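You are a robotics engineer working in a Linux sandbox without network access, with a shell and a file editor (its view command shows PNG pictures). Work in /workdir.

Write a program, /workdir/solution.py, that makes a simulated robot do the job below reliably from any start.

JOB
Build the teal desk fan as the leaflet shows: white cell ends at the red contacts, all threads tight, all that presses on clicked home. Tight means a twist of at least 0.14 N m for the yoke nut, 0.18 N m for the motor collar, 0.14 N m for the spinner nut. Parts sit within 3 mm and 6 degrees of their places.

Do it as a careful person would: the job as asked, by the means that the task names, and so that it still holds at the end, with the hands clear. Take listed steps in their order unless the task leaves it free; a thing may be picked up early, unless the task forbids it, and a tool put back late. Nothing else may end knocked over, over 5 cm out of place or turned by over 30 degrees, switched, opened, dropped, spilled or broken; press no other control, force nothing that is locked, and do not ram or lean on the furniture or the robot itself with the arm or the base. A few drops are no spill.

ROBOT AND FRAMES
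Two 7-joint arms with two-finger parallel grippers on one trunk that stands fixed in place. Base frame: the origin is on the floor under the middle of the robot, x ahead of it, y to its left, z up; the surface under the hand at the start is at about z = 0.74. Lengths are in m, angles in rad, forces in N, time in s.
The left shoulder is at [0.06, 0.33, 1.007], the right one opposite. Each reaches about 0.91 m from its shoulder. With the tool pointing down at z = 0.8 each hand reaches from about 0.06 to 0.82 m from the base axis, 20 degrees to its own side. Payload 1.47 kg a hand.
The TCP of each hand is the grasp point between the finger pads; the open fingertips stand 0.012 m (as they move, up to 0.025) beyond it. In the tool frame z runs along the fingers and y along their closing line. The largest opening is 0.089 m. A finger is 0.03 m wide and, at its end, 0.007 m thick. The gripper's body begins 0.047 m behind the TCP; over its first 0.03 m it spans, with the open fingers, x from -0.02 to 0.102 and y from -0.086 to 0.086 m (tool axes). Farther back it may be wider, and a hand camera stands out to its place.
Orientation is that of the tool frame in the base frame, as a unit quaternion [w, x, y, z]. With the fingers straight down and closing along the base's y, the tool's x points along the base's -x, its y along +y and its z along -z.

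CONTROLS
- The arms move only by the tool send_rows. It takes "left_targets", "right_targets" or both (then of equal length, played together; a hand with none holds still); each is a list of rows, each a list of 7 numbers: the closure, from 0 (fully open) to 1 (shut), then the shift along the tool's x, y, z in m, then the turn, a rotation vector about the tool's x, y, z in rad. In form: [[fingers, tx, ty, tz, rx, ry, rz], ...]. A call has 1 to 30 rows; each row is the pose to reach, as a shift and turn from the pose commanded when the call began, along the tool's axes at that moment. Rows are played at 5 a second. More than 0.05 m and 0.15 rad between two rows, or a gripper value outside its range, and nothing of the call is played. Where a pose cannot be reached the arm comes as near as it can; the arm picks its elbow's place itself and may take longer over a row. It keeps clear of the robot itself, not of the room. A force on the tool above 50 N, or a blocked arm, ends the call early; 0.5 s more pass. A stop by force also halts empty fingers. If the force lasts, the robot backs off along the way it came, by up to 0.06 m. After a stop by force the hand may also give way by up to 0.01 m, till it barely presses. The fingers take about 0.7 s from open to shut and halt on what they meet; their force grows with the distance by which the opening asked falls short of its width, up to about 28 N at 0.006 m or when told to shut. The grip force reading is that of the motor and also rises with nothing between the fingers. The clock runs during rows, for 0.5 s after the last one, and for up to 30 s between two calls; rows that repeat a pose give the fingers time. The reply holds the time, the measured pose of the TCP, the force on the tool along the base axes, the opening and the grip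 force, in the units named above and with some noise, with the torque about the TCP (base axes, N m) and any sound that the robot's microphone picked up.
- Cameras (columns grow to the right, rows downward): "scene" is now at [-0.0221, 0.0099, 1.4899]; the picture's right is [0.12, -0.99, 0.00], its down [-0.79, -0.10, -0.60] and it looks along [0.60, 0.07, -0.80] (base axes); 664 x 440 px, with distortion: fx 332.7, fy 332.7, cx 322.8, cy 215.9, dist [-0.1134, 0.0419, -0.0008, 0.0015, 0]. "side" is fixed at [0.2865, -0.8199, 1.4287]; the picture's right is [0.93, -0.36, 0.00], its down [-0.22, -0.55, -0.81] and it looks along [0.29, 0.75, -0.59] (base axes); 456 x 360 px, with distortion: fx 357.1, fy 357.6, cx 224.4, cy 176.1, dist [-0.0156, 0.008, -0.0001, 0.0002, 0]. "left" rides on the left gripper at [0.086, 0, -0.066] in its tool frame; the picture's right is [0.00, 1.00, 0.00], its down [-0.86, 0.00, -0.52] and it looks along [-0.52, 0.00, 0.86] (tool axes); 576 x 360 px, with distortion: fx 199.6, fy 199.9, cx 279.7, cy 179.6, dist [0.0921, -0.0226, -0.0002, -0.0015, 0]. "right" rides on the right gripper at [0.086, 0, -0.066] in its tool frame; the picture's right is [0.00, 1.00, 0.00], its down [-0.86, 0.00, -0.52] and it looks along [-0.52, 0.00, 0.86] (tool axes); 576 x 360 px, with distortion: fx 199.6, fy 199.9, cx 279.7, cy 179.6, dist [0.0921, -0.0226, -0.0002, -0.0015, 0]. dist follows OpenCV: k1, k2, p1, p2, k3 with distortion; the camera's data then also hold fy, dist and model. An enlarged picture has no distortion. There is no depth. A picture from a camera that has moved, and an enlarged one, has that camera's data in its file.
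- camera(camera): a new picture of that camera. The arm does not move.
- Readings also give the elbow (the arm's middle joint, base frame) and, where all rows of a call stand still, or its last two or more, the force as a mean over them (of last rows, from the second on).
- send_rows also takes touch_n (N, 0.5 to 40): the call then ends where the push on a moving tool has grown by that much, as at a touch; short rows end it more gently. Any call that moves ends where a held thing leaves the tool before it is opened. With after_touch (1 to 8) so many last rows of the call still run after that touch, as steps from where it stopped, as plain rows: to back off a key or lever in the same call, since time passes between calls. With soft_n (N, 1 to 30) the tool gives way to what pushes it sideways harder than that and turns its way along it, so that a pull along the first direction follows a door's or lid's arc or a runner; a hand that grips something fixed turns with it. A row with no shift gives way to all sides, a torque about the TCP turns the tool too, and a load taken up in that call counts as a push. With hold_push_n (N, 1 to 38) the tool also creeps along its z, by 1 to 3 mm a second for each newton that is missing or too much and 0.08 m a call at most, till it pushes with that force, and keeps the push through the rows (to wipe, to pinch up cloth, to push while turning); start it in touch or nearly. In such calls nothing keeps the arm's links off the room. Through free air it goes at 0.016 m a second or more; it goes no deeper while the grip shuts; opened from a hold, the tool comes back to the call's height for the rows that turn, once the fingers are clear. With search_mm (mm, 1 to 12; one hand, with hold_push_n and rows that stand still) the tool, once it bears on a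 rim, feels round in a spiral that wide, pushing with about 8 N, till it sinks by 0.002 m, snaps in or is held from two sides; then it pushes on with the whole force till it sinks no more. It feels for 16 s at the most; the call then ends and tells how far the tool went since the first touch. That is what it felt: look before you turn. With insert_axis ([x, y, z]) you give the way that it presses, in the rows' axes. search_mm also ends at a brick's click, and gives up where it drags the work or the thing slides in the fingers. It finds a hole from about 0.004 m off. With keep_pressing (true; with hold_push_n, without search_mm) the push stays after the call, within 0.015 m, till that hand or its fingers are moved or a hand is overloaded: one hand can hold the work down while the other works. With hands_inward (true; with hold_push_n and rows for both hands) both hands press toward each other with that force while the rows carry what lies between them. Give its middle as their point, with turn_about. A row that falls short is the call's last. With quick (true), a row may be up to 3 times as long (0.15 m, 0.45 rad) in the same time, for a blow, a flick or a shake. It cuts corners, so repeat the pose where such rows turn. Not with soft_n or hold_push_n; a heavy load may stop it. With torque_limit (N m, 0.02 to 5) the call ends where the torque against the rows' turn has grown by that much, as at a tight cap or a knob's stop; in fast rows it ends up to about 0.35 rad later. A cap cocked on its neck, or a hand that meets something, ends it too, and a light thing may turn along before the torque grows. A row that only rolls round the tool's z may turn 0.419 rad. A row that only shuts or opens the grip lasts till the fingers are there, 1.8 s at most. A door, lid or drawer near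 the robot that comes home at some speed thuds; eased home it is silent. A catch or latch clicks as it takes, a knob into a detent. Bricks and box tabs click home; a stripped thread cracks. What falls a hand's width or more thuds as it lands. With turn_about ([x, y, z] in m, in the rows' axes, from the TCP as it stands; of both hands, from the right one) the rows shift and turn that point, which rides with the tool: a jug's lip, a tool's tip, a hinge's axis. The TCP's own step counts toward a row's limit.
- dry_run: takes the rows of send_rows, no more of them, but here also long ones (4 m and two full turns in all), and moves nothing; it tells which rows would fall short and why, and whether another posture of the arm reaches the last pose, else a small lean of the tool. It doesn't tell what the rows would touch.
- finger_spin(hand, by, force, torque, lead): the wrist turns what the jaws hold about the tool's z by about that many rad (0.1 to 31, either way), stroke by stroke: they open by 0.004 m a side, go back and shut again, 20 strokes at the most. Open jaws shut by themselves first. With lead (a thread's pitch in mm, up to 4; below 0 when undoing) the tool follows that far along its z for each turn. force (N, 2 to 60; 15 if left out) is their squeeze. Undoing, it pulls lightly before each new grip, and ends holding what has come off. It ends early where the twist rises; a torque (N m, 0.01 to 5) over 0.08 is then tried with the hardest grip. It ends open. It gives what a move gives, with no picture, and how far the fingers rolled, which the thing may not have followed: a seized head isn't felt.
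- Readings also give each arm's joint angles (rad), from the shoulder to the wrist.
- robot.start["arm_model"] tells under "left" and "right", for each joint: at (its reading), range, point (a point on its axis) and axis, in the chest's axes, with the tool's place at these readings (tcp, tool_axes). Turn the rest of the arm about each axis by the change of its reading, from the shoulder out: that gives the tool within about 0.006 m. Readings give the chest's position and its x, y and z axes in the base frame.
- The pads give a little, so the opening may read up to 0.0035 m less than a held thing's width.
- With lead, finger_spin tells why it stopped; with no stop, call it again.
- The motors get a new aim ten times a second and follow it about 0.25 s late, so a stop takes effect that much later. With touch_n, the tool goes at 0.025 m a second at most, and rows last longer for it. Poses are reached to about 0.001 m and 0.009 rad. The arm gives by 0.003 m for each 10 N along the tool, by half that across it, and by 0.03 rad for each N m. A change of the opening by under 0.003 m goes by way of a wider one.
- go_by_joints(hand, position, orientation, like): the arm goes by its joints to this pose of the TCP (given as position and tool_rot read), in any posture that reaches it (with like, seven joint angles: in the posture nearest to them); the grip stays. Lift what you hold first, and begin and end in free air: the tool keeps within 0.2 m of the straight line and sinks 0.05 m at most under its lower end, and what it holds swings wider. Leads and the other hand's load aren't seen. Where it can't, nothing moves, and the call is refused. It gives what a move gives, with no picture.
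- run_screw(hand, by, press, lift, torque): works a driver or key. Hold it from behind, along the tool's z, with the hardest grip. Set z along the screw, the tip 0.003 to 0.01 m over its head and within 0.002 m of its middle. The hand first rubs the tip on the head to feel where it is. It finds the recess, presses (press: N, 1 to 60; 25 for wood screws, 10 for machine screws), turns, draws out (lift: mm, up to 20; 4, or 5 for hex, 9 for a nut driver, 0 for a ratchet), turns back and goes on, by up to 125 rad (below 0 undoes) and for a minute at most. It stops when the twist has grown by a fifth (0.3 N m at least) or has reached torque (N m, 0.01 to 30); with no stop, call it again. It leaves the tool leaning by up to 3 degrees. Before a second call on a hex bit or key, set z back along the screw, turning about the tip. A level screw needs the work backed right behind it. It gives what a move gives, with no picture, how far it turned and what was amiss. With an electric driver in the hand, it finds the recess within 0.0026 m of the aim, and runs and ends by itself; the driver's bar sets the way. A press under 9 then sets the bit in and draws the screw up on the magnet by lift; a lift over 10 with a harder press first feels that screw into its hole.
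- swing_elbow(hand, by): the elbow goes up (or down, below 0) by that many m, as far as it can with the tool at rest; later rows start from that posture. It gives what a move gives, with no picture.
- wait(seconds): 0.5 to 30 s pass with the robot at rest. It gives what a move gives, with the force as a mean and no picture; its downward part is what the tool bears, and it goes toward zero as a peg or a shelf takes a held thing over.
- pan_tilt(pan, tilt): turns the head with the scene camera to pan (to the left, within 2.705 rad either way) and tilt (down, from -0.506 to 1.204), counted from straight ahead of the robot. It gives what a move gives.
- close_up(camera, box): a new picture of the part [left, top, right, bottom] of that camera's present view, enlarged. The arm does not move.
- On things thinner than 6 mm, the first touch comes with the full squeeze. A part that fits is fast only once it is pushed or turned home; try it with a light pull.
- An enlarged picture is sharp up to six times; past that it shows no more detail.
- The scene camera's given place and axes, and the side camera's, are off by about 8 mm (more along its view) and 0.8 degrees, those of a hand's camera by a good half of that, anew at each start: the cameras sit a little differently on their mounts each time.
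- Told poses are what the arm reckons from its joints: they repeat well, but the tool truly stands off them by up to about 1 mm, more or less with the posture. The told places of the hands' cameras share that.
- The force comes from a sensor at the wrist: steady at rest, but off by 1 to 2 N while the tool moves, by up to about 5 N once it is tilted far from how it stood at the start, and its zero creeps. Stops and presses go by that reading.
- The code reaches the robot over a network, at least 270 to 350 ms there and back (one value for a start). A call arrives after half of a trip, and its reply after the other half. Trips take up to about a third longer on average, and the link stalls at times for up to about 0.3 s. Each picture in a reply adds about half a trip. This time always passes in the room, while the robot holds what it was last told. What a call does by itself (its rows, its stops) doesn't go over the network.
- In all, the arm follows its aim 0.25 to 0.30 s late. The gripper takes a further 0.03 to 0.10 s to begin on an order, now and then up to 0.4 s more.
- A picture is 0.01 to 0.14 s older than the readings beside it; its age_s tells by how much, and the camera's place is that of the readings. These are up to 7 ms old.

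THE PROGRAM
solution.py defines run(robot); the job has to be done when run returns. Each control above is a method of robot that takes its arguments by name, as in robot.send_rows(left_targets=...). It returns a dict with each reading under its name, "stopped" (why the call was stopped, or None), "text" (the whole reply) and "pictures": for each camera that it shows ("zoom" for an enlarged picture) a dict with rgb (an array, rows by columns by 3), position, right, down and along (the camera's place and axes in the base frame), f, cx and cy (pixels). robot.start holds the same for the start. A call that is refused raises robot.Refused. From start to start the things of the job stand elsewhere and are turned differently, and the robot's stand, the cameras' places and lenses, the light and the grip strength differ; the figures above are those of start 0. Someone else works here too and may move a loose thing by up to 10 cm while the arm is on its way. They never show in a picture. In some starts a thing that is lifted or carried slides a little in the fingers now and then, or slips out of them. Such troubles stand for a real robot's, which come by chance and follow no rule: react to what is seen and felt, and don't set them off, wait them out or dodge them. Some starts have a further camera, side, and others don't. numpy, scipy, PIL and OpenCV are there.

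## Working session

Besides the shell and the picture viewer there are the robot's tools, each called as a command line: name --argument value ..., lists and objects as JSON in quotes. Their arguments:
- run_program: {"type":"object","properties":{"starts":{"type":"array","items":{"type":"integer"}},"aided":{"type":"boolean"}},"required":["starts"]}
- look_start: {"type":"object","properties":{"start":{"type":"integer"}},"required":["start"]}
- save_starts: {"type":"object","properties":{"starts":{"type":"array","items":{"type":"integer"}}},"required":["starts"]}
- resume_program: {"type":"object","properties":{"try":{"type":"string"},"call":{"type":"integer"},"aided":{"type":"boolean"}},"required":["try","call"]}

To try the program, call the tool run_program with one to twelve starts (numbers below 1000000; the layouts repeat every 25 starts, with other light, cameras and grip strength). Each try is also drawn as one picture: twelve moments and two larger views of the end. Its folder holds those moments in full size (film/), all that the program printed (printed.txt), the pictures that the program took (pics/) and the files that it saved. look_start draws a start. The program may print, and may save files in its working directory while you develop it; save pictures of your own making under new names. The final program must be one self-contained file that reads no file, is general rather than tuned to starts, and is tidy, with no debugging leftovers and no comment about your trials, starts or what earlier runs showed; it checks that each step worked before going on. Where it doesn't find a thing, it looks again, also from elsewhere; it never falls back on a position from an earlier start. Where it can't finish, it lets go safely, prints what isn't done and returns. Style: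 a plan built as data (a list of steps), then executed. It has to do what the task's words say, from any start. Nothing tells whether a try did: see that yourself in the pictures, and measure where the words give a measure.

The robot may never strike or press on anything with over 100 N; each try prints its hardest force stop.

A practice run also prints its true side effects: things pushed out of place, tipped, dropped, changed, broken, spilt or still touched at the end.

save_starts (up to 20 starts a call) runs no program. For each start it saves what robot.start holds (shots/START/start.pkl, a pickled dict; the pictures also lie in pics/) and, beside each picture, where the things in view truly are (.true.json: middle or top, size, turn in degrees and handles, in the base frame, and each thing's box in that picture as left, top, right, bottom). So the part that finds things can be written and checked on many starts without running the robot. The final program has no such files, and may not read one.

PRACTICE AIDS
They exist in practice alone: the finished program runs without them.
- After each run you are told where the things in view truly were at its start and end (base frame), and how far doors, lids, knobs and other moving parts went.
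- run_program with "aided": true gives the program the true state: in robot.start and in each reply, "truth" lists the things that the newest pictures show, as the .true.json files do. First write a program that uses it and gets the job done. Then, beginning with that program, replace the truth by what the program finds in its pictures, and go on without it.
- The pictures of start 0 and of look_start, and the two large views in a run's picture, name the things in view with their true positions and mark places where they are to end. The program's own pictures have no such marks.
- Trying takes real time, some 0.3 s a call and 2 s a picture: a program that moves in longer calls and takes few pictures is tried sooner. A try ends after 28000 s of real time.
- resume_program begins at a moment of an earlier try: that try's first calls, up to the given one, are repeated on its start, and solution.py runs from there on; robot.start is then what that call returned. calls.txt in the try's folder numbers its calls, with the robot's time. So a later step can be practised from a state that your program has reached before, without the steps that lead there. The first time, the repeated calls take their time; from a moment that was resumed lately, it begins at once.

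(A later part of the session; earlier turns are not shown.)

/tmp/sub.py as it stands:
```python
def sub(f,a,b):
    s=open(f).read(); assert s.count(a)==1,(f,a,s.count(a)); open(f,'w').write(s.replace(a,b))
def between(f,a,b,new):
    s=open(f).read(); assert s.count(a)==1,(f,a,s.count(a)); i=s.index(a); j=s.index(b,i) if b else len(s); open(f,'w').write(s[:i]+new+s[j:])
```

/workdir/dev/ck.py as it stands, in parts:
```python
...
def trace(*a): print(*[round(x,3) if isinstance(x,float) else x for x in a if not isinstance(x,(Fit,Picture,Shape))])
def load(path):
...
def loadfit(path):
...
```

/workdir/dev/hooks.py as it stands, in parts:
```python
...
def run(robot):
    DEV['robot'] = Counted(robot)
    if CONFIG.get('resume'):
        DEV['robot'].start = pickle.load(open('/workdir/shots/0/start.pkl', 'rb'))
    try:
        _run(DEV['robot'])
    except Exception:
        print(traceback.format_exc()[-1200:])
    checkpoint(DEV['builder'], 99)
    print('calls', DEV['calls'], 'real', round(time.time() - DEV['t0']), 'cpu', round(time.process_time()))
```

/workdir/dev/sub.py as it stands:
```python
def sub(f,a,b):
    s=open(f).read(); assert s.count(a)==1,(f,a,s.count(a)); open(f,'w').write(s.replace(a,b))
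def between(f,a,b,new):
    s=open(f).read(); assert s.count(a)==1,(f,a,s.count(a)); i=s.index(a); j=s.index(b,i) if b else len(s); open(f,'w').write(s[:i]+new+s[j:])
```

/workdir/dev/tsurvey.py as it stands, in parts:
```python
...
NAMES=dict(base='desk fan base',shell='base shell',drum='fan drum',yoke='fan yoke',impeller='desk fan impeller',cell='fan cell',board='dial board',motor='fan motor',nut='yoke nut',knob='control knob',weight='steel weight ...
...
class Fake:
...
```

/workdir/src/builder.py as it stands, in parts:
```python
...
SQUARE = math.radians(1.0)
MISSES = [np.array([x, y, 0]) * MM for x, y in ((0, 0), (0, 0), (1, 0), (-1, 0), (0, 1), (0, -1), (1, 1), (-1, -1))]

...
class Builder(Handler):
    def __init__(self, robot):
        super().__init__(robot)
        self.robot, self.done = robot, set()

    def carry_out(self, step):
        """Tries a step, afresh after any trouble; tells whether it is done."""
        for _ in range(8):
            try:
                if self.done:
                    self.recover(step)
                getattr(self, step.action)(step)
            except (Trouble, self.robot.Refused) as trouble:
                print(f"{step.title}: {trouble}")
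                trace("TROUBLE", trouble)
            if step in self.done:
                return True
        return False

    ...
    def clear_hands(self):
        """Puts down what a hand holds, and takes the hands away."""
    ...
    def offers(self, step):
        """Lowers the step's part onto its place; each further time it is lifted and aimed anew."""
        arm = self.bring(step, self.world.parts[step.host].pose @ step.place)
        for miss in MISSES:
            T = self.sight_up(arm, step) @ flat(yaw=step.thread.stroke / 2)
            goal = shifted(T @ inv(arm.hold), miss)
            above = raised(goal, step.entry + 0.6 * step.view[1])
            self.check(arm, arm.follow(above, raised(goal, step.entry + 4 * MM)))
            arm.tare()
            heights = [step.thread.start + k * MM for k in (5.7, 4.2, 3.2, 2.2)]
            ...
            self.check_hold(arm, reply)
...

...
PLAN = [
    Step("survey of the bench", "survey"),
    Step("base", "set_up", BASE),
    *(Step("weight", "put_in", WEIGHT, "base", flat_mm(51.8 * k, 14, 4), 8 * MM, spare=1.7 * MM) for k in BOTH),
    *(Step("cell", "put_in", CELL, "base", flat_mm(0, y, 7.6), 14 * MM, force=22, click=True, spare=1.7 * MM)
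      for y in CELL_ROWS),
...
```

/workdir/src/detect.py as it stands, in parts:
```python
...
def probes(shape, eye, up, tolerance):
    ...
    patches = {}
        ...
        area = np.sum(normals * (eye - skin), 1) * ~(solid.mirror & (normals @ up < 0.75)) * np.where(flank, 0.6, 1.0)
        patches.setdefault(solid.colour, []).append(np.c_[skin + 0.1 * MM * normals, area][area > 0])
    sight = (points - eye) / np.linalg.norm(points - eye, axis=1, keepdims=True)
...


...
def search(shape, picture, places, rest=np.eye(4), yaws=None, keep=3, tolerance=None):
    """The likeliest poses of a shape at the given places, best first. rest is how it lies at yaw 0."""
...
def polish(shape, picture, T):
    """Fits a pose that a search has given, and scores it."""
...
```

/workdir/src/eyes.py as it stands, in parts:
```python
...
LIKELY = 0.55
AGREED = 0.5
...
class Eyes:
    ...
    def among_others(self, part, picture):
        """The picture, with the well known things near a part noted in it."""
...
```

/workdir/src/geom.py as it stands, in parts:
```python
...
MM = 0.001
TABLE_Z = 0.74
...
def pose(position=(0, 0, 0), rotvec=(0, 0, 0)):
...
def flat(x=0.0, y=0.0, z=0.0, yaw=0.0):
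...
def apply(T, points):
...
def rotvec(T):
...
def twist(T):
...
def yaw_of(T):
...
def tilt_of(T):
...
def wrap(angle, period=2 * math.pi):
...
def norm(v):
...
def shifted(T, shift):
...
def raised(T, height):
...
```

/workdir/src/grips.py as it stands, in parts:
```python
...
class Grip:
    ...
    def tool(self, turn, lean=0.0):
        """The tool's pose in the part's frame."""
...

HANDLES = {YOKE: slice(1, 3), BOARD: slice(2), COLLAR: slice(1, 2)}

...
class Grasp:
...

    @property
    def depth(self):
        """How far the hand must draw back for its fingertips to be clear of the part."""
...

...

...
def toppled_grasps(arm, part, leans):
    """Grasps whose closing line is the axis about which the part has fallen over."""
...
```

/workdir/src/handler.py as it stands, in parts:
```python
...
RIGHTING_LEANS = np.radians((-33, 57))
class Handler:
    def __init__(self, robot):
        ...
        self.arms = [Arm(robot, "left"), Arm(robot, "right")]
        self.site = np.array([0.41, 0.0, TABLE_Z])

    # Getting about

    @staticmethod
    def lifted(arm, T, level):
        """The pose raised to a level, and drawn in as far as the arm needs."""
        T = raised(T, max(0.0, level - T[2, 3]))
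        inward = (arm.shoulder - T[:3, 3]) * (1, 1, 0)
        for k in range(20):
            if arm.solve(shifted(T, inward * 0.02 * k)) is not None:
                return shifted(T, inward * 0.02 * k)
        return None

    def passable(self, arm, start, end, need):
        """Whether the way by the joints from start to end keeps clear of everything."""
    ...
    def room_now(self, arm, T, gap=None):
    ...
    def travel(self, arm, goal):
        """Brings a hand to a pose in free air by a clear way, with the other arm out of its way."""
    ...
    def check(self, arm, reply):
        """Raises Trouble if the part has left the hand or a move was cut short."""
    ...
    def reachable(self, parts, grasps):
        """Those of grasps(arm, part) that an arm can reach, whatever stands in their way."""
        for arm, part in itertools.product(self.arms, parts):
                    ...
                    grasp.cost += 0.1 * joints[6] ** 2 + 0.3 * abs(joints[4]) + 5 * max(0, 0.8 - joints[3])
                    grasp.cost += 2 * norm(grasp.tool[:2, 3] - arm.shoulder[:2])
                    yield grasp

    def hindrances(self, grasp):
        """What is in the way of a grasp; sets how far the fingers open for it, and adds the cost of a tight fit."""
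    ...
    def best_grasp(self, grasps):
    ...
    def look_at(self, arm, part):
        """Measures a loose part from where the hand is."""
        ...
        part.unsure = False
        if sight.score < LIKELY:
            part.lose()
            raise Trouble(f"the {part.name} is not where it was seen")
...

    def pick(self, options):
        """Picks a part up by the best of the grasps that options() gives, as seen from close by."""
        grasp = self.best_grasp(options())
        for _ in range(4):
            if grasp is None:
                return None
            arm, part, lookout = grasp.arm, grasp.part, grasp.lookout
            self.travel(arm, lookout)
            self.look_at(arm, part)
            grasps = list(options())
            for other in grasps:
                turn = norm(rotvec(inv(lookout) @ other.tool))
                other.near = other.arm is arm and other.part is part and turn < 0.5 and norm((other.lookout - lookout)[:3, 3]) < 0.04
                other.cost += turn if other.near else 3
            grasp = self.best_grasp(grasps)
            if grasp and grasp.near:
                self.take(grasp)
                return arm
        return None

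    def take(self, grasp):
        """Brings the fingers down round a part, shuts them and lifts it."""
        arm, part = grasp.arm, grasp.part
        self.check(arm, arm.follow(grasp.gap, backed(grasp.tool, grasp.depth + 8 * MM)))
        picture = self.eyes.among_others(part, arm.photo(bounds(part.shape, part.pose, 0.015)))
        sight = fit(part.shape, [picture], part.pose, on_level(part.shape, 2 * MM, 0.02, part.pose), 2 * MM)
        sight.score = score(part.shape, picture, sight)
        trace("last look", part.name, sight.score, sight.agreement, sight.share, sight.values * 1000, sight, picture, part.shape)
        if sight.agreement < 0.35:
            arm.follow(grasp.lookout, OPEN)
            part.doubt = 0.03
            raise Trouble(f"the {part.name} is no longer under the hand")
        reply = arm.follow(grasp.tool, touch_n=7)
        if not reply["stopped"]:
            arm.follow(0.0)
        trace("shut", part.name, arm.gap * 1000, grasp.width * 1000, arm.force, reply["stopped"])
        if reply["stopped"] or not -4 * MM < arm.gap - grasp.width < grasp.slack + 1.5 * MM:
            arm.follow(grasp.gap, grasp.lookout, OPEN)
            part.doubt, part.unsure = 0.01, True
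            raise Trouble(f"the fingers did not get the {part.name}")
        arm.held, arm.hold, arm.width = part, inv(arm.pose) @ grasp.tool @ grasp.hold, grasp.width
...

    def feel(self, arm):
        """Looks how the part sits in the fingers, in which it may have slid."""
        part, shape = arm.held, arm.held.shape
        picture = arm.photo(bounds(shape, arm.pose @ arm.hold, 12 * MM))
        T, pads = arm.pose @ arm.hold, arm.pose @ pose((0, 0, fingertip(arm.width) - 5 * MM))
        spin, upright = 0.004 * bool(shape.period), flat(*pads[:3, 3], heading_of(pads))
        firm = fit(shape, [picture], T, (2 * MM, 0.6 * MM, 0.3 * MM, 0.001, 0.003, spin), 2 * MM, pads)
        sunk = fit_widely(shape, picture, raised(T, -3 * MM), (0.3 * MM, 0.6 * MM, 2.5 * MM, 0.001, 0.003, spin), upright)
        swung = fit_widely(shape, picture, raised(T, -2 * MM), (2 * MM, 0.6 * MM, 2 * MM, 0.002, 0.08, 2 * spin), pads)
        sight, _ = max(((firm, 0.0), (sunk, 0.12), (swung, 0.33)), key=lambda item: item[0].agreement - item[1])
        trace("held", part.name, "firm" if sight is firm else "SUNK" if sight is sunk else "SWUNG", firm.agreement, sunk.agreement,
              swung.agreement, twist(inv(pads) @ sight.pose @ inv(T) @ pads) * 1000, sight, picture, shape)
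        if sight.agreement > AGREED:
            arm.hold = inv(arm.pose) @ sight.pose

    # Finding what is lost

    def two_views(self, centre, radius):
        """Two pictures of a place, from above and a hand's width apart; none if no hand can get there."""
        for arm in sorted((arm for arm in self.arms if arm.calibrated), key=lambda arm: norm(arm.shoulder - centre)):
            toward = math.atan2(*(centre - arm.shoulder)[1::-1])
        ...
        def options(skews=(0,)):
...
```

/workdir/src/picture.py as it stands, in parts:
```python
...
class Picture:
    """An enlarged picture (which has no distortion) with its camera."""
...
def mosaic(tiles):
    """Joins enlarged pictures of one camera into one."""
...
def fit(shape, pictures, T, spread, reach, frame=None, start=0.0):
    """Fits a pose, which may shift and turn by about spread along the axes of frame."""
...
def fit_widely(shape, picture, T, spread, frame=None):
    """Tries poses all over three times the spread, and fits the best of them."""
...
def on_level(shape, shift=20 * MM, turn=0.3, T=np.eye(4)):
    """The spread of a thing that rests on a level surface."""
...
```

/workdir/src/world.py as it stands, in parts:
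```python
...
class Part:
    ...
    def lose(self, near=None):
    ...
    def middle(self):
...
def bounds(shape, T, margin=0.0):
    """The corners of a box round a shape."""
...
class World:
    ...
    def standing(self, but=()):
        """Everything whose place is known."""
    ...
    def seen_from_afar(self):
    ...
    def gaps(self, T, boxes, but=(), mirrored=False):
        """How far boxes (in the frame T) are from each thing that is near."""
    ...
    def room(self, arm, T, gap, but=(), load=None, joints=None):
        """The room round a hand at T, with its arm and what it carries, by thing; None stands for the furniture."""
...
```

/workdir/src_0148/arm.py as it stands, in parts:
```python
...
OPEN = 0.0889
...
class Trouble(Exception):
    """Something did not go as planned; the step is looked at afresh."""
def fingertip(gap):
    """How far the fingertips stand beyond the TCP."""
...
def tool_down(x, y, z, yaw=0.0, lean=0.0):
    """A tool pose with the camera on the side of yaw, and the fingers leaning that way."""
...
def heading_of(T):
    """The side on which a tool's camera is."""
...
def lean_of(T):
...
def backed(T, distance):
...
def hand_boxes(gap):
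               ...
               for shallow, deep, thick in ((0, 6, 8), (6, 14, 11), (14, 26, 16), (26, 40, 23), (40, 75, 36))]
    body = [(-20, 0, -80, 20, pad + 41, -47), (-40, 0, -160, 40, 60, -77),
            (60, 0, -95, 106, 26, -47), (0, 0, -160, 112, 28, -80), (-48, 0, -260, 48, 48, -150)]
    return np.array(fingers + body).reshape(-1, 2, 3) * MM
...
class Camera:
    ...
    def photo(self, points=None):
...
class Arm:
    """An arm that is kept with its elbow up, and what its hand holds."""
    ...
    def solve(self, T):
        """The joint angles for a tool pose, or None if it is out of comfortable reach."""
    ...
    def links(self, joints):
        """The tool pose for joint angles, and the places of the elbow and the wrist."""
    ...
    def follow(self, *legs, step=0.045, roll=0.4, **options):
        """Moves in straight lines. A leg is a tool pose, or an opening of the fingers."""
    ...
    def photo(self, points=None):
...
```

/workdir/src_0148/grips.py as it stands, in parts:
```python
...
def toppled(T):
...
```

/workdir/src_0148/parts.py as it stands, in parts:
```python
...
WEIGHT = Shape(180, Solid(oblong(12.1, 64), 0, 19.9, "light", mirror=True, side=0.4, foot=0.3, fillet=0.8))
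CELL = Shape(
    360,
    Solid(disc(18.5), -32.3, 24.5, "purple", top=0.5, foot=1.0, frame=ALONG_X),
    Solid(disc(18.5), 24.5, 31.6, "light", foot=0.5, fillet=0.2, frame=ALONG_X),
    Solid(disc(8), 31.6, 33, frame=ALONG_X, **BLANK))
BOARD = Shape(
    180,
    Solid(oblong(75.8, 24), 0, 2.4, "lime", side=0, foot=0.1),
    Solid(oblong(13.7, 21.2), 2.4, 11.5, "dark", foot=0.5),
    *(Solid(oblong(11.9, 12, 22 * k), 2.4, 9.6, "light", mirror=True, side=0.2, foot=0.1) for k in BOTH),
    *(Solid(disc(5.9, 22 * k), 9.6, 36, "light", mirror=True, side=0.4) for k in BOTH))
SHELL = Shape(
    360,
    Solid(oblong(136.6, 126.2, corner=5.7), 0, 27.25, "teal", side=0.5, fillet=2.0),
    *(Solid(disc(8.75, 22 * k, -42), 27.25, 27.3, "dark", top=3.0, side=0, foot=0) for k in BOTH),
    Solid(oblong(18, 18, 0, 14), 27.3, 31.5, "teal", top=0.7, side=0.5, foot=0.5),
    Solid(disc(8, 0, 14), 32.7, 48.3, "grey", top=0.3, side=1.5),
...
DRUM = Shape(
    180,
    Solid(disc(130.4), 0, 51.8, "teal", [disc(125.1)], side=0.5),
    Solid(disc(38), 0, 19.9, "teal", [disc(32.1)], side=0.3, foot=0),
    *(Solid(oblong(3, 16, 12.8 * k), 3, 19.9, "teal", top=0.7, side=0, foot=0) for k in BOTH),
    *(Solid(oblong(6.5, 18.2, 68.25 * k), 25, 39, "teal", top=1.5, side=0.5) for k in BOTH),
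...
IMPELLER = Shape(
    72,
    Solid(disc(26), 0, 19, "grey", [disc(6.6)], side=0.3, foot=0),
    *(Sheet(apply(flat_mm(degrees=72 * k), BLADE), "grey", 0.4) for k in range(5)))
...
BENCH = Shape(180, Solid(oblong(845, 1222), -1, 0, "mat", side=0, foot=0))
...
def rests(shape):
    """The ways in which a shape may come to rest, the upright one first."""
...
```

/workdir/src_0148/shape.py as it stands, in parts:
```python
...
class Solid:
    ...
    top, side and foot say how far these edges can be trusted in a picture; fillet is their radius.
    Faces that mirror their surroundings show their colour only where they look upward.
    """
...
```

View /workdir/v/a.png

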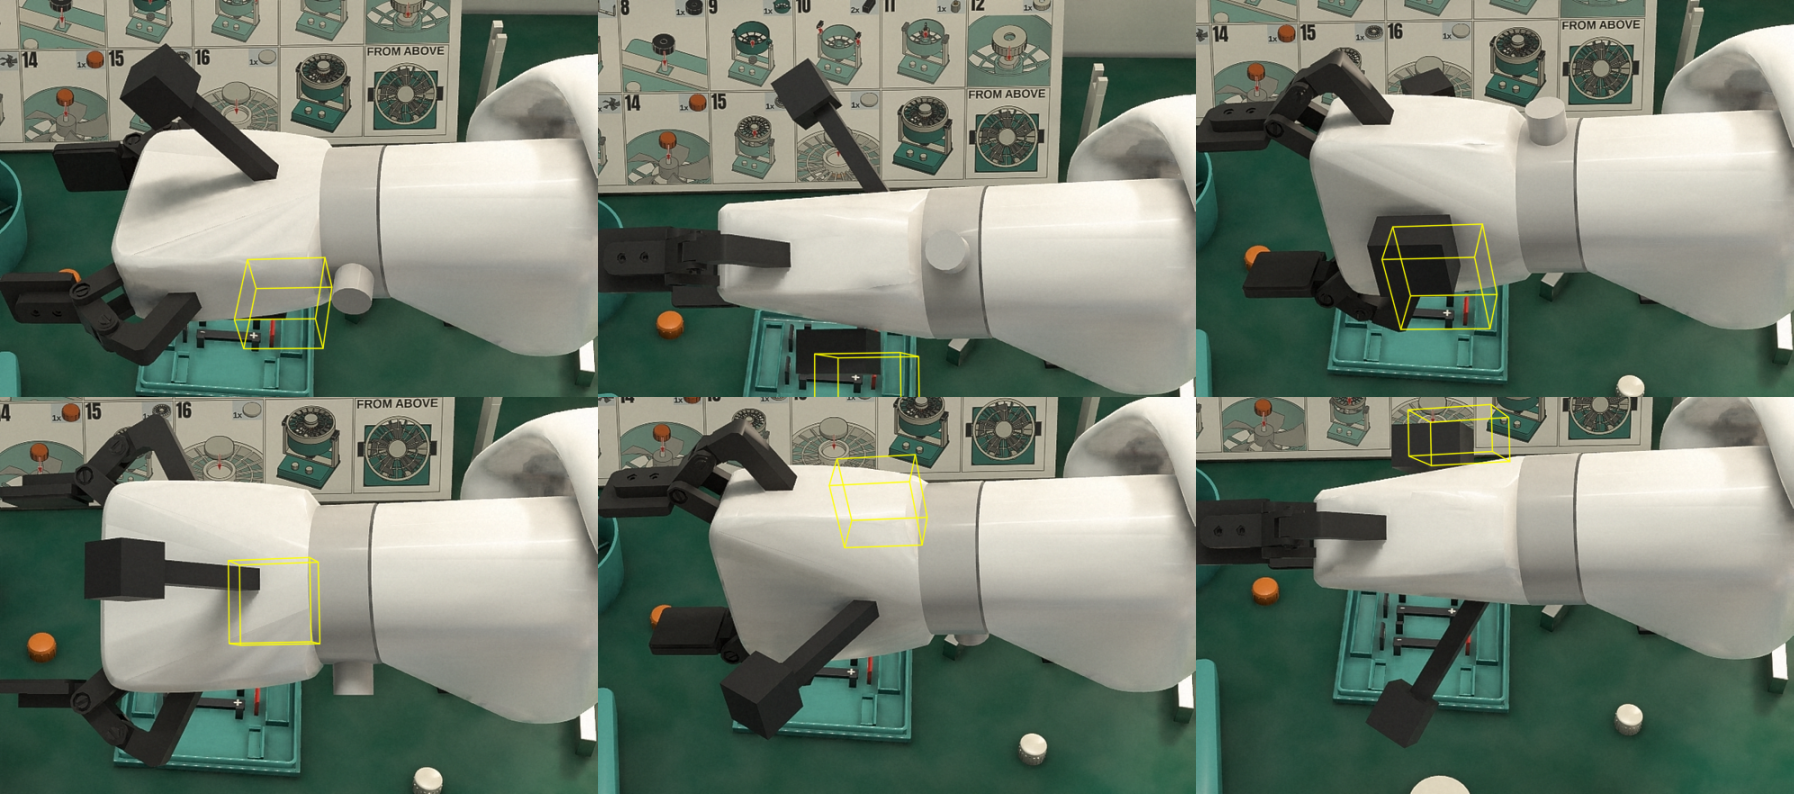

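```bash
cd /workdir/src; ls -t ../dev | head -40 | tr '\n' ' '; PYTHONPATH=../dev python - <<'E'
from sub import *
sub('arm.py','''(-40, 0, -160, 40, 60, -77),
''','''(-40, 0, -160, 40, 60, -77), (-62, 0, -125, 0, 24, -74),
''')
E
cat > /tmp/t.py <<'E'
exec(open('/workdir/dev/ck.py').read())
b=load('021_start28/ck_99.pkl')
import re
txt=open('/workdir/runs/021_start28/replies.txt').read()
blk=[x for x in re.split(r'\n(?=\[\d+\] )',txt) if x.startswith('[153]')][0]
arm=b.arms[1]
arm.joints=np.array(eval(re.search(r'right_joint angles: (.*)',blk)[1])); p=eval(re.search(r'right_position: (.*)',blk)[1]); w,*xyz=eval(re.search(r'right_tool_rot: (.*)',blk)[1])
arm.pose=arm.aim=pose(p,Rotation.from_quat([*xyz,w]).as_rotvec())
part=b.world.parts['weight1']
def grasps(arm, part):
    for grasp in toppled_grasps(arm, part, RIGHTING_LEANS):
        if grasp.tool[:3, 2] @ part.pose[:3, 2] < 0 or part.pose[2, 2] < -0.8:
            yield grasp
G=list(b.reachable([part],grasps))
for g in G: print(g.arm.side,round(g.cost,2),math.degrees(lean_of(g.tool)),math.degrees(heading_of(g.tool)),g.arm.solve(g.lookout),[getattr(x,'name',x) for x in b.hindrances(g)])
g=b.best_grasp(G); print(arm.joints, arm.solve(g.lookout), b.room_now(arm,g.lookout))
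for level in (0.86,0.92,1.02,1.12):
    up,over=(b.lifted(arm,T,level) for T in (arm.pose,g.lookout))
    print(level,[None if T is None else (arm.solve(T),round(b.room_now(arm,T),3)) for T in (up,over)])
    if up is not None and over is not None:
        J=[arm.joints,arm.solve(up),arm.solve(over),arm.solve(g.lookout)]
        print([b.passable(arm,x,y,0.008) for x,y in zip(J,J[1:])])
        print([ {getattr(k,'name',k):round(v,3) for k,v in b.world.room(arm,arm.links(q)[0],OPEN,joints=q).items() if v<0.02} for q in np.linspace(J[1],J[2],8)])
E
python /tmp/t.py
```

```text
x_hand.py hooks.py calls.py theld.py tsurvey.py x_reach.py build.py t.py tune.py x2.py xlib.py x1.py rep.py sub.py ck.py servo.py tcal.py lib.py tik.py tdet.py tab.py leaf.py room.py chroma.py cal3.pkl meas.py rect.py show.py base.py px.py kin.py lay.py mont.py right 1.84 57.00000000000001 -25.66727073439534 [-0.45  0.68  0.    2.95  0.   -1.49  0.  ] []
right 2.84 57.00000000000001 -25.66727073439534 [-0.45  0.68  0.    2.95  0.   -1.48  0.  ] []
[-0.43  0.17 -0.01  2.39  0.01  0.59 -0.  ] [-0.45  0.68  0.    2.95  0.   -1.49  0.  ] 0.032738564141300205
0.86 [(array([-0.45,  0.03,  0.  ,  2.34, -0.  ,  0.77, -0.  ]), 0.04), None]
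0.92 [(array([-0.45, -0.07,  0.  ,  2.26, -0.  ,  0.95, -0.  ]), 0.04), None]
1.02 [(array([-0.45, -0.16,  0.  ,  2.06, -0.  ,  1.24, -0.  ]), 0.04), None]
1.12 [(array([-0.45, -0.15,  0.  ,  1.76, -0.  ,  1.53, -0.  ]), 0.04), None]
```

```bash
cd /workdir/dev; cat theld.py; cat > /tmp/t.py <<'E'
exec(open('/workdir/dev/ck.py').read())
for f in ('021_start37/fits/095.pkl','021_start37/fits/097.pkl','021_start37/fits/111.pkl','021_start37/fits/114.pkl','021_start43/fits/066.pkl','021_start43/fits/061.pkl'):
    p,d=loadfit(f); shape=BOARD
    P,gap=min(d['arms'],key=lambda a:norm(a[0][:3,3]-d['pose'][:3,3])); pads=P@pose((0,0,fingertip(gap)-5*MM)); T=d['pose']
    for sp in ((2*MM,0.6*MM,2*MM,0.002,0.003,0.04),(2*MM,0.6*MM,2*MM,0.002,0.08,0.04),(2*MM,1*MM,2*MM,0.03,0.06,0.04)):
        s=fit_widely(shape,p,T,sp,pads); s2=fit(shape,[p],s.pose,sp,1.5*MM,pads)
        print(f,round(s.agreement,2),round(s2.agreement,2),twist(inv(pads)@s2.pose@inv(T)@pads)*1000)
E
python /tmp/t.py
```

```text
from ck import *
import glob,re
def helds(runs,name=None):
    for run in runs:
        for line in open(f'/workdir/runs/{run}/log.txt'):
            m=re.match(r'\[.*?\] held (\w+) (\S+) \[(.*?)\] (\w+) (\S+) \[(.*?)\] #(\d+)',line)
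            if not m or (name and not m[1].startswith(name)): continue
            d=pickle.load(open(f'/workdir/runs/{run}/fits/{int(m[7]):03d}.pkl','rb'))
            tool,gap=min(d['arms'],key=lambda a:norm(a[0][:3,3]-d['pose'][:3,3]))
            tw=np.array((m[6] if m[4]=='SLID' else m[3]).split(),float)/1000
            pads=tool@pose((0,0,fingertip(gap)-5*MM))
            T=inv(pads@nudge(tw)@inv(pads))@d['pose']
            yield run,m,d,tool,gap,pads,T
def pic(d,tool,gap):
    t=d['told']
    p=Picture(dict(rgb=d['rgb'],position=t[:3,3],right=t[:3,0],down=t[:3,1],along=t[:3,2],f=d['f'],cx=d['centre'][0],cy=d['centre'][1]),inv(t)@d['camera'],d['cast'])
    p.screen(fingers_shape(round(gap,3)),tool); return p
if __name__=='__main__':
    runs=[os.path.basename(p) for p in sorted(glob.glob('/workdir/runs/01[4-7]_start*')) if os.path.exists(p+'/log.txt')]
    for run,m,d,tool,gap,pads,T in helds(runs,sys.argv[1]):
        shape=globals()[d['shape']]; spin=bool(shape.period)
        out=f"{run} #{m[7]} gap{gap*1000:.0f} lean{math.degrees(lean_of(tool)):.0f} {m[4]}"
        for extra in (0.002,):
            p=pic(d,tool,gap+extra)
            firm=fit(shape,[p],T,(2*MM,0.3*MM,0.3*MM,0.001,0.003,0.004*spin),2*MM,pads)
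            slid=firm
            for sink in (0,4*MM):
                o=fit_widely(shape,p,shifted(T,pads[:3,2]*sink),(2*MM,0.3*MM,1.5*MM,0.002,0.08,0.01*spin),pads)
                slid=max(slid,o,key=lambda r:r.agreement)
            out+=f" | {firm.agreement:.2f} {firm.values[[0,2,4]]*1000} {slid.agreement:.2f} {twist(inv(pads)@slid.pose@inv(T)@pads)[[0,2,4]]*1000} d{slid.doubt[[0,2,4]]*1000} {'SLID' if slid.agreement>firm.agreement+0.1 else ''}"
        print(out)
021_start37/fits/095.pkl 0.76 0.77 [   0.83    0.52   -0.87    3.39   -2.69 -111.82]
021_start37/fits/095.pkl 0.76 0.77 [   0.9     0.52   -0.84    3.58   -9.38 -111.43]
021_start37/fits/095.pkl 0.75 0.79 [   0.95    0.61   -0.9    11.95   -8.57 -104.6 ]
021_start37/fits/097.pkl 0.76 0.77 [   0.54   -0.56   -4.7     2.13   -7.   -113.11]
021_start37/fits/097.pkl 0.76 0.79 [   0.78   -0.56   -4.68    2.71  -21.74 -112.1 ]
021_start37/fits/097.pkl 0.79 0.79 [   0.82   -0.49   -4.71    7.61  -22.38 -108.07]
021_start37/fits/111.pkl 0.46 0.63 [  -0.49    0.34   -4.96    0.16   -3.06 -188.15]
021_start37/fits/111.pkl 0.57 0.72 [  -0.5     0.32   -4.36    2.26  -61.88 -186.85]
021_start37/fits/111.pkl 0.57 0.71 [  -0.42    0.38   -4.44    7.23  -60.82 -183.06]
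021_start37/fits/114.pkl 0.75 0.74 [ 0.31 -0.   -0.23  1.43 -3.5   1.31]
021_start37/fits/114.pkl 0.74 0.74 [ 0.36 -0.01 -0.22  1.27 -8.96  1.33]
021_start37/fits/114.pkl 0.75 0.75 [ 0.38  0.08 -0.25  8.81 -9.16  6.78]
021_start43/fits/066.pkl 0.72 0.72 [-0.41  0.01  0.13  0.41  1.78 16.47]
021_start43/fits/066.pkl 0.72 0.73 [-0.44 -0.02  0.07 -0.35 12.58 16.31]
021_start43/fits/066.pkl 0.73 0.73 [-0.46 -0.03  0.09 -1.21 12.64 15.52]
021_start43/fits/061.pkl 0.49 0.49 [-1.32 -0.31  0.99 -0.49  0.44 -7.81]
021_start43/fits/061.pkl 0.77 0.77 [  1.92   0.13   1.15   1.39 197.72   0.08]
021_start43/fits/061.pkl 0.75 0.77 [  1.94  -0.08   1.12  12.67 195.87  18.9 ]
```

```bash
cd /workdir/src; PYTHONPATH=../dev python - <<'E'
from sub import *
sub('detect.py','''        patches.setdefault(solid.colour, []).append(''','''        colour = "grey" if solid.mirror and norm(eye - shape.middle) < 0.4 else solid.colour
        patches.setdefault(colour, []).append(''')
sub('shape.py','''    Faces that mirror their surroundings show their colour only where they look upward.''','''    Faces that mirror their surroundings show their colour only where they look upward, and only from afar.''')
sub('handler.py','''        if sight.score < LIKELY:
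            part.lose()''','''        if sight.score < LIKELY and sight.agreement * sight.share < 0.65:
            part.lose()''')
between('handler.py','    @staticmethod\n    def lifted','    def passable','''    @staticmethod
    def lifted(arm, T, level):
        """The pose raised to a level, and drawn in or straightened as far as the arm needs."""
        T = raised(T, max(0.0, level - T[2, 3]))
        inward, upright = (arm.shoulder - T[:3, 3]) * (1, 1, 0), rotvec(inv(T) @ tool_down(0, 0, 0, heading_of(T)))
        ways = (way for k in range(20) for way in (shifted(T, inward * 0.02 * k), T @ pose(rotvec=upright * 0.05 * k)))
        return next((way for way in ways if arm.solve(way) is not None), None)

''')
sub('handler.py','''        self.site = np.array([0.41, 0.0, TABLE_Z])
''','''        self.site = np.array([0.41, 0.0, TABLE_Z])
        self.failed = []
''')
sub('handler.py','''        """Those of grasps(arm, part) that an arm can reach, whatever stands in their way."""''','''        """Those of grasps(arm, part) that an arm can reach, whatever stands in their way, unless they failed twice."""''')
sub('handler.py','''                    grasp.cost += 2 * norm(grasp.tool[:2, 3] - arm.shoulder[:2])
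                    yield grasp
''','''                    failures = sum(grasp.resembles(other) for other in self.failed)
                    grasp.cost += 2 * norm(grasp.tool[:2, 3] - arm.shoulder[:2]) + 4 * failures
                    if failures < 2:
                        yield grasp
''')
between('handler.py','    def pick(self, options)','    def feel','''    def pick(self, options):
        """Picks a part up by the best of the grasps that options() gives, as seen from close by."""
        grasp = self.best_grasp(options())
        for _ in range(4):
            if grasp is None:
                return None
            arm, part, lookout = grasp.arm, grasp.part, grasp.lookout
            self.failed.append(grasp)
            self.travel(arm, lookout)
            self.look_at(arm, part)
            self.failed.pop()
            grasps = list(options())
            for other in grasps:
                turn = norm(rotvec(inv(lookout) @ other.tool))
                other.near = other.arm is arm and other.part is part and turn < 0.5 and norm((other.lookout - lookout)[:3, 3]) < 0.04
                other.cost += turn if other.near else 3
            grasp = self.best_grasp(grasps)
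            if grasp and grasp.near:
                self.failed.append(grasp)
                self.take(grasp)
                self.failed.pop()
                self.check(arm, arm.follow(raised(arm.aim, 0.025)))
                return arm
        return None

    def take(self, grasp):
        """Brings the fingers down round a part and shuts them."""
        arm, part = grasp.arm, grasp.part
        stopped = arm.follow(grasp.gap, backed(grasp.tool, grasp.depth + 8 * MM), touch_n=7)["stopped"]
        if not stopped:
            picture = self.eyes.among_others(part, arm.photo(bounds(part.shape, part.pose, 0.015)))
            sight = fit(part.shape, [picture], part.pose, on_level(part.shape, 2 * MM, 0.02, part.pose), 2 * MM)
            trace("last look", part.name, sight.agreement, sight.share, sight.values * 1000, sight, picture, part.shape)
            if sight.agreement < 0.3:
                arm.follow(grasp.lookout, OPEN)
                part.doubt = 0.03
                raise Trouble(f"the {part.name} is no longer under the hand")
            stopped = arm.follow(grasp.tool, touch_n=7)["stopped"] or arm.follow(0.0)["stopped"]
        trace("shut", part.name, arm.gap * 1000, grasp.width * 1000, arm.force, stopped)
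        if stopped or not -4 * MM < arm.gap - grasp.width < grasp.slack + 1.5 * MM:
            arm.follow(grasp.gap, grasp.lookout, OPEN)
            part.doubt, part.unsure = 0.01, True
            raise Trouble(f"the fingers did not get the {part.name}")
        arm.held, arm.hold, arm.width = part, inv(arm.pose) @ grasp.tool @ grasp.hold, grasp.width
        arm.hold[1, 3] = grasp.hold[1, 3]
        part.unsure, part.aslant = part.aslant and part.shape is not CELL or toppled(part.pose), False

''')
between('handler.py','    def feel','    # Finding what is lost','''    def feel(self, arm):
        """Looks how the part sits in the fingers: as it was taken, unless it has clearly slid, turned or swung."""
        part, shape = arm.held, arm.held.shape
        picture = arm.photo(bounds(shape, arm.pose @ arm.hold, 12 * MM))
        T, pads = arm.pose @ arm.hold, arm.pose @ pose((0, 0, fingertip(arm.width) - 5 * MM))
        spin, upright = 0.004 * bool(shape.period), flat(*pads[:3, 3], heading_of(pads))
        lower = raised(T, -2.5 * MM)
        sights = [(0.0, fit(shape, [picture], T, (2 * MM, 0.6 * MM, 0.3 * MM, 0.001, 0.003, spin), 2 * MM, pads)),
                  (0.12, fit_widely(shape, picture, lower, (0.3 * MM, 0.6 * MM, 2.5 * MM, 0.001, 0.003, spin), upright)),
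                  (0.33, fit_widely(shape, picture, lower, (2 * MM, 0.6 * MM, 2 * MM, 0.002, 0.08, 2 * spin), pads))]
        if shape in HELD_BY_A_ROUND:
            sights.append((0.18, fit_widely(shape, picture, T, (2 * MM, 0.6 * MM, 2 * MM, 0.002, 0.003, 0.05), pads)))
        ratings = [(sight.agreement > AGREED) * (sight.agreement - handicap) for handicap, sight in sights]
        sight = sights[np.argmax(ratings)][1]
        trace("held", part.name, ("firm", "SUNK", "SWUNG", "TURNED")[np.argmax(ratings)], *(one.agreement for _, one in sights),
              twist(inv(pads) @ sight.pose @ inv(T) @ pads) * 1000, sight, picture, shape)
        if sight.agreement > AGREED:
            arm.hold = inv(arm.pose) @ sight.pose

''')
sub('grips.py','HANDLES = {','HELD_BY_A_ROUND = (BOARD, SHELL, DRUM, IMPELLER)\nHANDLES = {')
sub('grips.py','''    @property
    def lookout(self):''','''    def resembles(self, other):
        apart = norm(rotvec(inv(self.tool) @ other.tool)) + 30 * norm((self.tool - other.tool)[:3, 3]) if other.part is self.part else 1
        return other.arm is self.arm and apart < 0.7

    @property
    def lookout(self):''')
sub('builder.py','''MISSES = [np.array([x, y, 0]) * MM for x, y in ((0, 0), (0, 0), (1, 0), (-1, 0), (0, 1), (0, -1), (1, 1), (-1, -1))]''',
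'''MISSES = np.array([(1, 0, 0), (-1, 0, 0), (0, 1, 0), (0, -1, 0), (1, 1, 0), (-1, -1, 0), (1, -1, 0), (-1, 1, 0)]) * MM''')
sub('builder.py','''        for miss in MISSES:
            T = self.sight_up''','''        for offer in range(4):
            miss = MISSES[self.misses % len(MISSES)] * (offer > 1)
            self.misses += offer > 1
            T = self.sight_up''')
sub('builder.py','self.robot, self.done = robot, set()','self.robot, self.done, self.misses = robot, set(), 0')
sub('builder.py','''        for _ in range(8):
            try:
                if self.done:''','''        for _ in range(10):
            try:
                if self.done:''')
E
cd ../dev; python build.py; cat > /tmp/t.py <<'E'
exec(open('/workdir/dev/ck.py').read())
for n in (18,21,24):
    p,d=loadfit(f'021_start33/fits/{n:03d}.pkl'); s=polish(WEIGHT,p,d['pose']); print(s.score,s.agreement,s.share)
E
python /tmp/t.py; ls /workdir/runs | tr '\n' ' '; ls /workdir/runs/*/V.pkl | wc -l
```

```text
0.9652492519624671 0.8392902978447949 1.0
0.962908392965395 0.8078132152100753 1.0
0.9538259341964128 0.7924556874305907 1.0
003_start3 004_start3 005_start3 006_start3 007_start0 007_start1 007_start10 007_start11 007_start12 007_start2 007_start4 007_start5 007_start6 007_start7 007_start8 007_start9 008_start0 008_start1 008_start3 008_start4 009_start0 009_start1 009_start3 009_start4 010_start0 010_start1 010_start3 010_start4 011_start0 012_start0 013_start0 014_start2 014_start5 014_start6 014_start7 015_start7 016_start2 016_start4 016_start5 016_start7 017_start2 017_start4 017_start5 017_start7 018_start5 019_start2 020_start2 021_start28 021_start33 021_start37 021_start43 022_start0 023_start0 12
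```

```bash
cd /workdir/dev; cat > sim.py <<'E'
# kinematic simulator of the planning: python sim.py first last [pdrop] [v]
exec(open('/workdir/dev/ck.py').read())
import glob,types,time,traceback,io,contextlib
VERBOSE='v' in sys.argv
START=pickle.load(open('/workdir/shots/0/start.pkl','rb'))
class FakeRobot:
    start=START
    class Refused(Exception): pass
S=types.SimpleNamespace()
def trace(*a):
    if VERBOSE: print('   ',*[round(x,3) if isinstance(x,float) else x for x in a if not isinstance(x,(Fit,Picture,Shape,types.SimpleNamespace,list))])
def note(*a): S.notes.append(' '.join(map(str,a))); trace('NOTE',*a)
def sight(T,ok=True): return types.SimpleNamespace(pose=T.copy(),score=1.0*ok,agreement=1.0*ok,share=1.0,values=np.zeros(6),doubt=np.zeros(6))
def tw(part): return S.truth.parts[part.name]
def free(t,T,least):
    box=np.array([[t.shape.corners.min(0),t.shape.corners.max(0)]]) 
    t.pose=None
    ok=all(d>least for d in S.truth.gaps(T,box).values()) and (BENCH.corners.max(0)[:2]-abs(apply(inv(S.truth.bench),T[:3,3])[:2])).min()>0.04
    t.pose=T
    return ok
def scatter(t,near,spread,rest,least):
    for k in range(400):
        xy=near[:2]+S.rng.normal(size=2)*spread*(1+k/50)
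        if free(t,flat(*xy,TABLE_Z,S.rng.uniform(-3.14,3.14))@rest,least): return
    raise SystemExit('no place')
def maybe_drop(arm,a,b):
    if arm.held and S.fuse is not None:
        S.fuse-=1
        if S.fuse<0:
            S.fuse=None; t=tw(arm.held); R=rests(t.shape)
            rest=R[0] if S.rng.random()<0.5 else R[S.rng.integers(len(R))]
            scatter(t,a+(b-a)*S.rng.random(),0.04 if t.shape is CELL else 0.012,rest,0.0)
            note('drop',t.name,t.middle[:2].round(2),round(math.degrees(tilt_of(t.pose)))); arm.gap=0.0; S.carried=None
def put(arm,T):
    q=arm.solve(T)
    if q is None: note('UNREACH',S.step,T[:3,3]); q=arm.joints
    arm.pose=arm.aim=T; arm.joints=q
def follow(arm,*legs,**o):
    a=arm.pose[:3,3]
    for leg in legs:
        if np.isscalar(leg):
            arm.closure=float(np.clip(1-leg/OPEN,0,1)); arm.gap=max(leg,S.grasp.width) if leg==0 else leg
        else:
            q=arm.joints; put(arm,leg)
            if np.abs(q-arm.joints).max()>2.0: note('FLIP',S.step,q,arm.joints)
            but=[tw(p) for p in (arm.held,S.grasp and S.grasp.part) if p]
            hit={getattr(k,'name',k):round(v*1000,1) for k,v in S.truth.room(arm,leg,arm.gap,but).items() if v<-1.5*MM and not (k and k.fitted and S.fitting)}
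            if hit: note('HIT',S.step,hit)
    S.calls+=1
    if 'touch_n' not in o and not S.fitting and not np.isscalar(legs[0]): maybe_drop(arm,a,arm.pose[:3,3])
    return dict(stopped=None)
def swing(arm,T):
    a=arm.pose[:3,3]; put(arm,T); S.calls+=1; maybe_drop(arm,a,T[:3,3]); return dict(stopped=None)
Arm.follow,Arm.swing=follow,swing
class NoPic:
    def screen(s,*a): pass
Arm.photo=lambda arm,points=None: NoPic()
class FakeEyes(Eyes):
    def __init__(s,robot,world): s.world=world
    def find_bench(s): s.world.bench=S.truth.bench; s.world.leaflet.pose=S.truth.leaflet.pose
    def check_leaflet(s): s.world.leaflet.doubt=3*MM
    def survey(s):
        for p in s.world.parts.values(): p.pose=tw(p).pose.copy(); p.doubt=0.012; p.pixel=1; p.aslant=tw(p).aslant
    def overview(s): return None
    def candidates(s,part,*a): return [sight(tw(part).pose)]
    def on_mat(s,part,*a): part.pose,part.doubt=tw(part).pose.copy(),2*MM; return True
    def settle(s,part,T,doubt=0.0):
        part.pose,part.doubt,part.pixel=T,doubt,None
        for o in s.world.seen_from_afar(): o.doubt=min(o.doubt,2*MM+0.02*norm(o.middle-part.middle))
    def among_others(s,part,p): S.seen=part; return None
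    def spot(s,part,picture,radius,any_way=False):
        t=tw(part)
        if S.rng.random()<S.pmove and not t.aslant and not toppled(t.pose):
            scatter(t,t.middle,0.04,np.eye(4),0.012); note('move',t.name,t.middle[:2].round(2))
        return sight(t.pose,norm(t.middle-part.middle)<radius+5*MM and (any_way or abs(t.pose[2,2]-part.pose[2,2])<0.3))
    def locate(s,part,picture,start=None): return sight(tw(part).pose)
    def triangulate(s,part,p): return sight(tw(part).pose)
    def glance(s,*a): pass
    def calibrate(s,arm,part,pictures):
        if len(pictures)<3: raise Trouble('too few views')
        arm.calibrated=True; s.settle(part,tw(part).pose.copy())
Eyes=FakeEyes
def fit(shape,pictures,T,*a): return sight(T)
_take,_let,_fetch,_stand=Handler.take,Handler.let_go,Handler.fetch,Handler.stand_up
def take(h,g):
    S.grasp=g; _take(h,g); t=tw(g.part); t.pose=None; t.aslant=False
    S.fuse=S.rng.integers(3) if S.rng.random()<S.pdrop else None
    trace('take',g.part.name,g.arm.side,'lean',round(math.degrees(lean_of(g.tool))),g.tool[:3,3])
def let_go(h,arm,T,*a):
    t=tw(arm.held); t.fitted=arm.held.fitted; A=arm.pose@arm.hold
    if t.fitted: t.pose=T
    else:
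        rest=max(rests(t.shape),key=lambda R:R[2,2]*A[2,2]+np.hypot(*R[2,:2])*np.hypot(*A[2,:2])+0.5*(t.shape.period>0)*abs(R[2,:2])@abs(A[2,:2]))
        t.pose=T if abs(tilt_of(T)-tilt_of(rest))<0.1 else flat(*apply(A,t.shape.middle)[:2],TABLE_Z,S.rng.uniform(-3,3))@rest
    S.fuse=None; _let(h,arm,T,*a); S.fitting=False; S.grasp=None
def fetch(h,part,depth=0): note('fetch',part.name); return _fetch(h,part,depth)
def stand_up(h,part):
    r=_stand(h,part)
    if r: note('stood',part.name)
    return r
Handler.take,Handler.let_go,Handler.fetch,Handler.stand_up=take,let_go,fetch,stand_up
def feel(h,arm): pass
Handler.feel=feel
_sight=Builder.sight_up
def sight_up(b,arm,step):
    r=_sight(b,arm,step); S.fitting=True; S.fuse=None; return r
def press(b,arm,goal,*a): arm.follow(goal); arm.sounds=['snap']; return 0.0
def run_down(b,arm,thread,T):
    arm.follow(arm.aim@flat(yaw=thread.stroke/2),arm.aim@flat(yaw=thread.stroke)); return True
def askew(b,clips): S.fitting=not S.squared; S.squared=True; return 0.05*S.fitting
Builder.sight_up,Builder.press,Builder.run_down,Builder.yoke_askew=sight_up,press,run_down,askew
Builder.__init__,Builder.carry_out=_init,_carry_out
LAY=pickle.load(open('/workdir/dev/layouts.pkl','rb'))
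def one(seed,pdrop):
    S.rng=np.random.default_rng(seed); S.notes=[]; S.calls=0; S.fuse=S.grasp=None; S.fitting=S.squared=False; S.pdrop=pdrop; S.pmove=pdrop/3
    keys=sorted(LAY); lay=LAY[keys[seed%len(keys)]]; w=S.truth=World(); w.bench,w.leaflet.pose,w.leaflet.doubt=lay['bench'],lay['leaflet'],0
    for p in w.parts.values():
        p.pose=lay.get(p.name)
        if p.pose is not None: p.aslant=p.shape is CELL and p.pose[2,3]>TABLE_Z+2*MM
    for p in w.parts.values():
        if p.pose is None: scatter(p,np.array([0.6,-0.3]),0.1,np.eye(4),0.02)
    b=S.b=Builder(FakeRobot()); t=time.time(); out=io.StringIO(); bad=None
    with contextlib.redirect_stdout(sys.stdout if VERBOSE else out):
        try:
            for step in PLAN:
                S.step=step.title; trace('==',step.title)
                if not b.carry_out(step): bad=step.title; break
            b.clear_hands()
        except Exception: bad='CRASH '+traceback.format_exc()[-500:]
    odd=[n for n in S.notes if n[:3].isupper()]
    count=lambda k:sum(n.startswith(k) for n in S.notes)
    print(seed,'layout',keys[seed%len(keys)],'FAIL '+bad if bad else 'ok',f"drops {count('drop')} fetches {count('fetch')} stood {count('stood')} calls {S.calls} cpu {time.time()-t:.0f}",odd[:3] or '',flush=True)
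    if bad: print('     ',out.getvalue().splitlines()[-1:],S.notes[-5:],flush=True)
if __name__=='__main__':
    for seed in range(int(sys.argv[1]),int(sys.argv[2])): one(seed,float(sys.argv[3]))
E
cat > mklay.py <<'E'
exec(open('/workdir/dev/tsurvey.py').read().split('for run in sys.argv')[0])
f='/workdir/dev/layouts.pkl'; LAY=pickle.load(open(f,'rb')) if os.path.exists(f) else {}
for run in sys.argv[1:]:
    if os.path.exists(f'/workdir/runs/{run}/ck_1.pkl'): w=load(run+'/ck_1.pkl').world
    else:
        r=Fake(run); w=World(); e=Eyes(r,w); e.find_bench()
        if len(r.pics)!=6:
            tiles=r.pics; e.overview=lambda: Picture(mosaic(tiles),e.scene.correction,e.scene.cast)
        e.survey()
    s=int(run.split('start')[1])%25
    tr=json.load(open(f'/workdir/shots/{s}/pics/000_scene.true.json'))['things']; errs={}
    for p in w.standing([w.leaflet]):
        c=[x for x in tr if x['name']==NAMES.get(p.name.rstrip('12'))]
        if c:
            x=min(c,key=lambda x:norm(x['centre'][:2]-p.pose[:2,3])); errs[p.name]=((p.pose[:2,3]-x['centre'][:2])*1000,math.degrees(wrap(yaw_of(p.pose)-math.radians(x['yaw']),p.shape.period or 1e-9)))
    med=np.median([v[0] for v in errs.values()],0)
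    bad={k:(v[0].round(),round(v[1])) for k,v in errs.items() if norm(v[0]-med)>12 or abs(v[1])>6 and k!='impeller'}
    print(run,s,'missing',[p.name for p in w.parts.values() if p.pose is None],'bias',med,'bad',bad,flush=True)
    LAY[s]=dict({p.name:shifted(p.pose,-np.r_[med,0]*MM) for p in w.standing()},bench=shifted(w.bench,-np.r_[med,0]*MM))
pickle.dump(LAY,open(f,'wb'))
E
python build.py until=1
```

```text
(no output)
```

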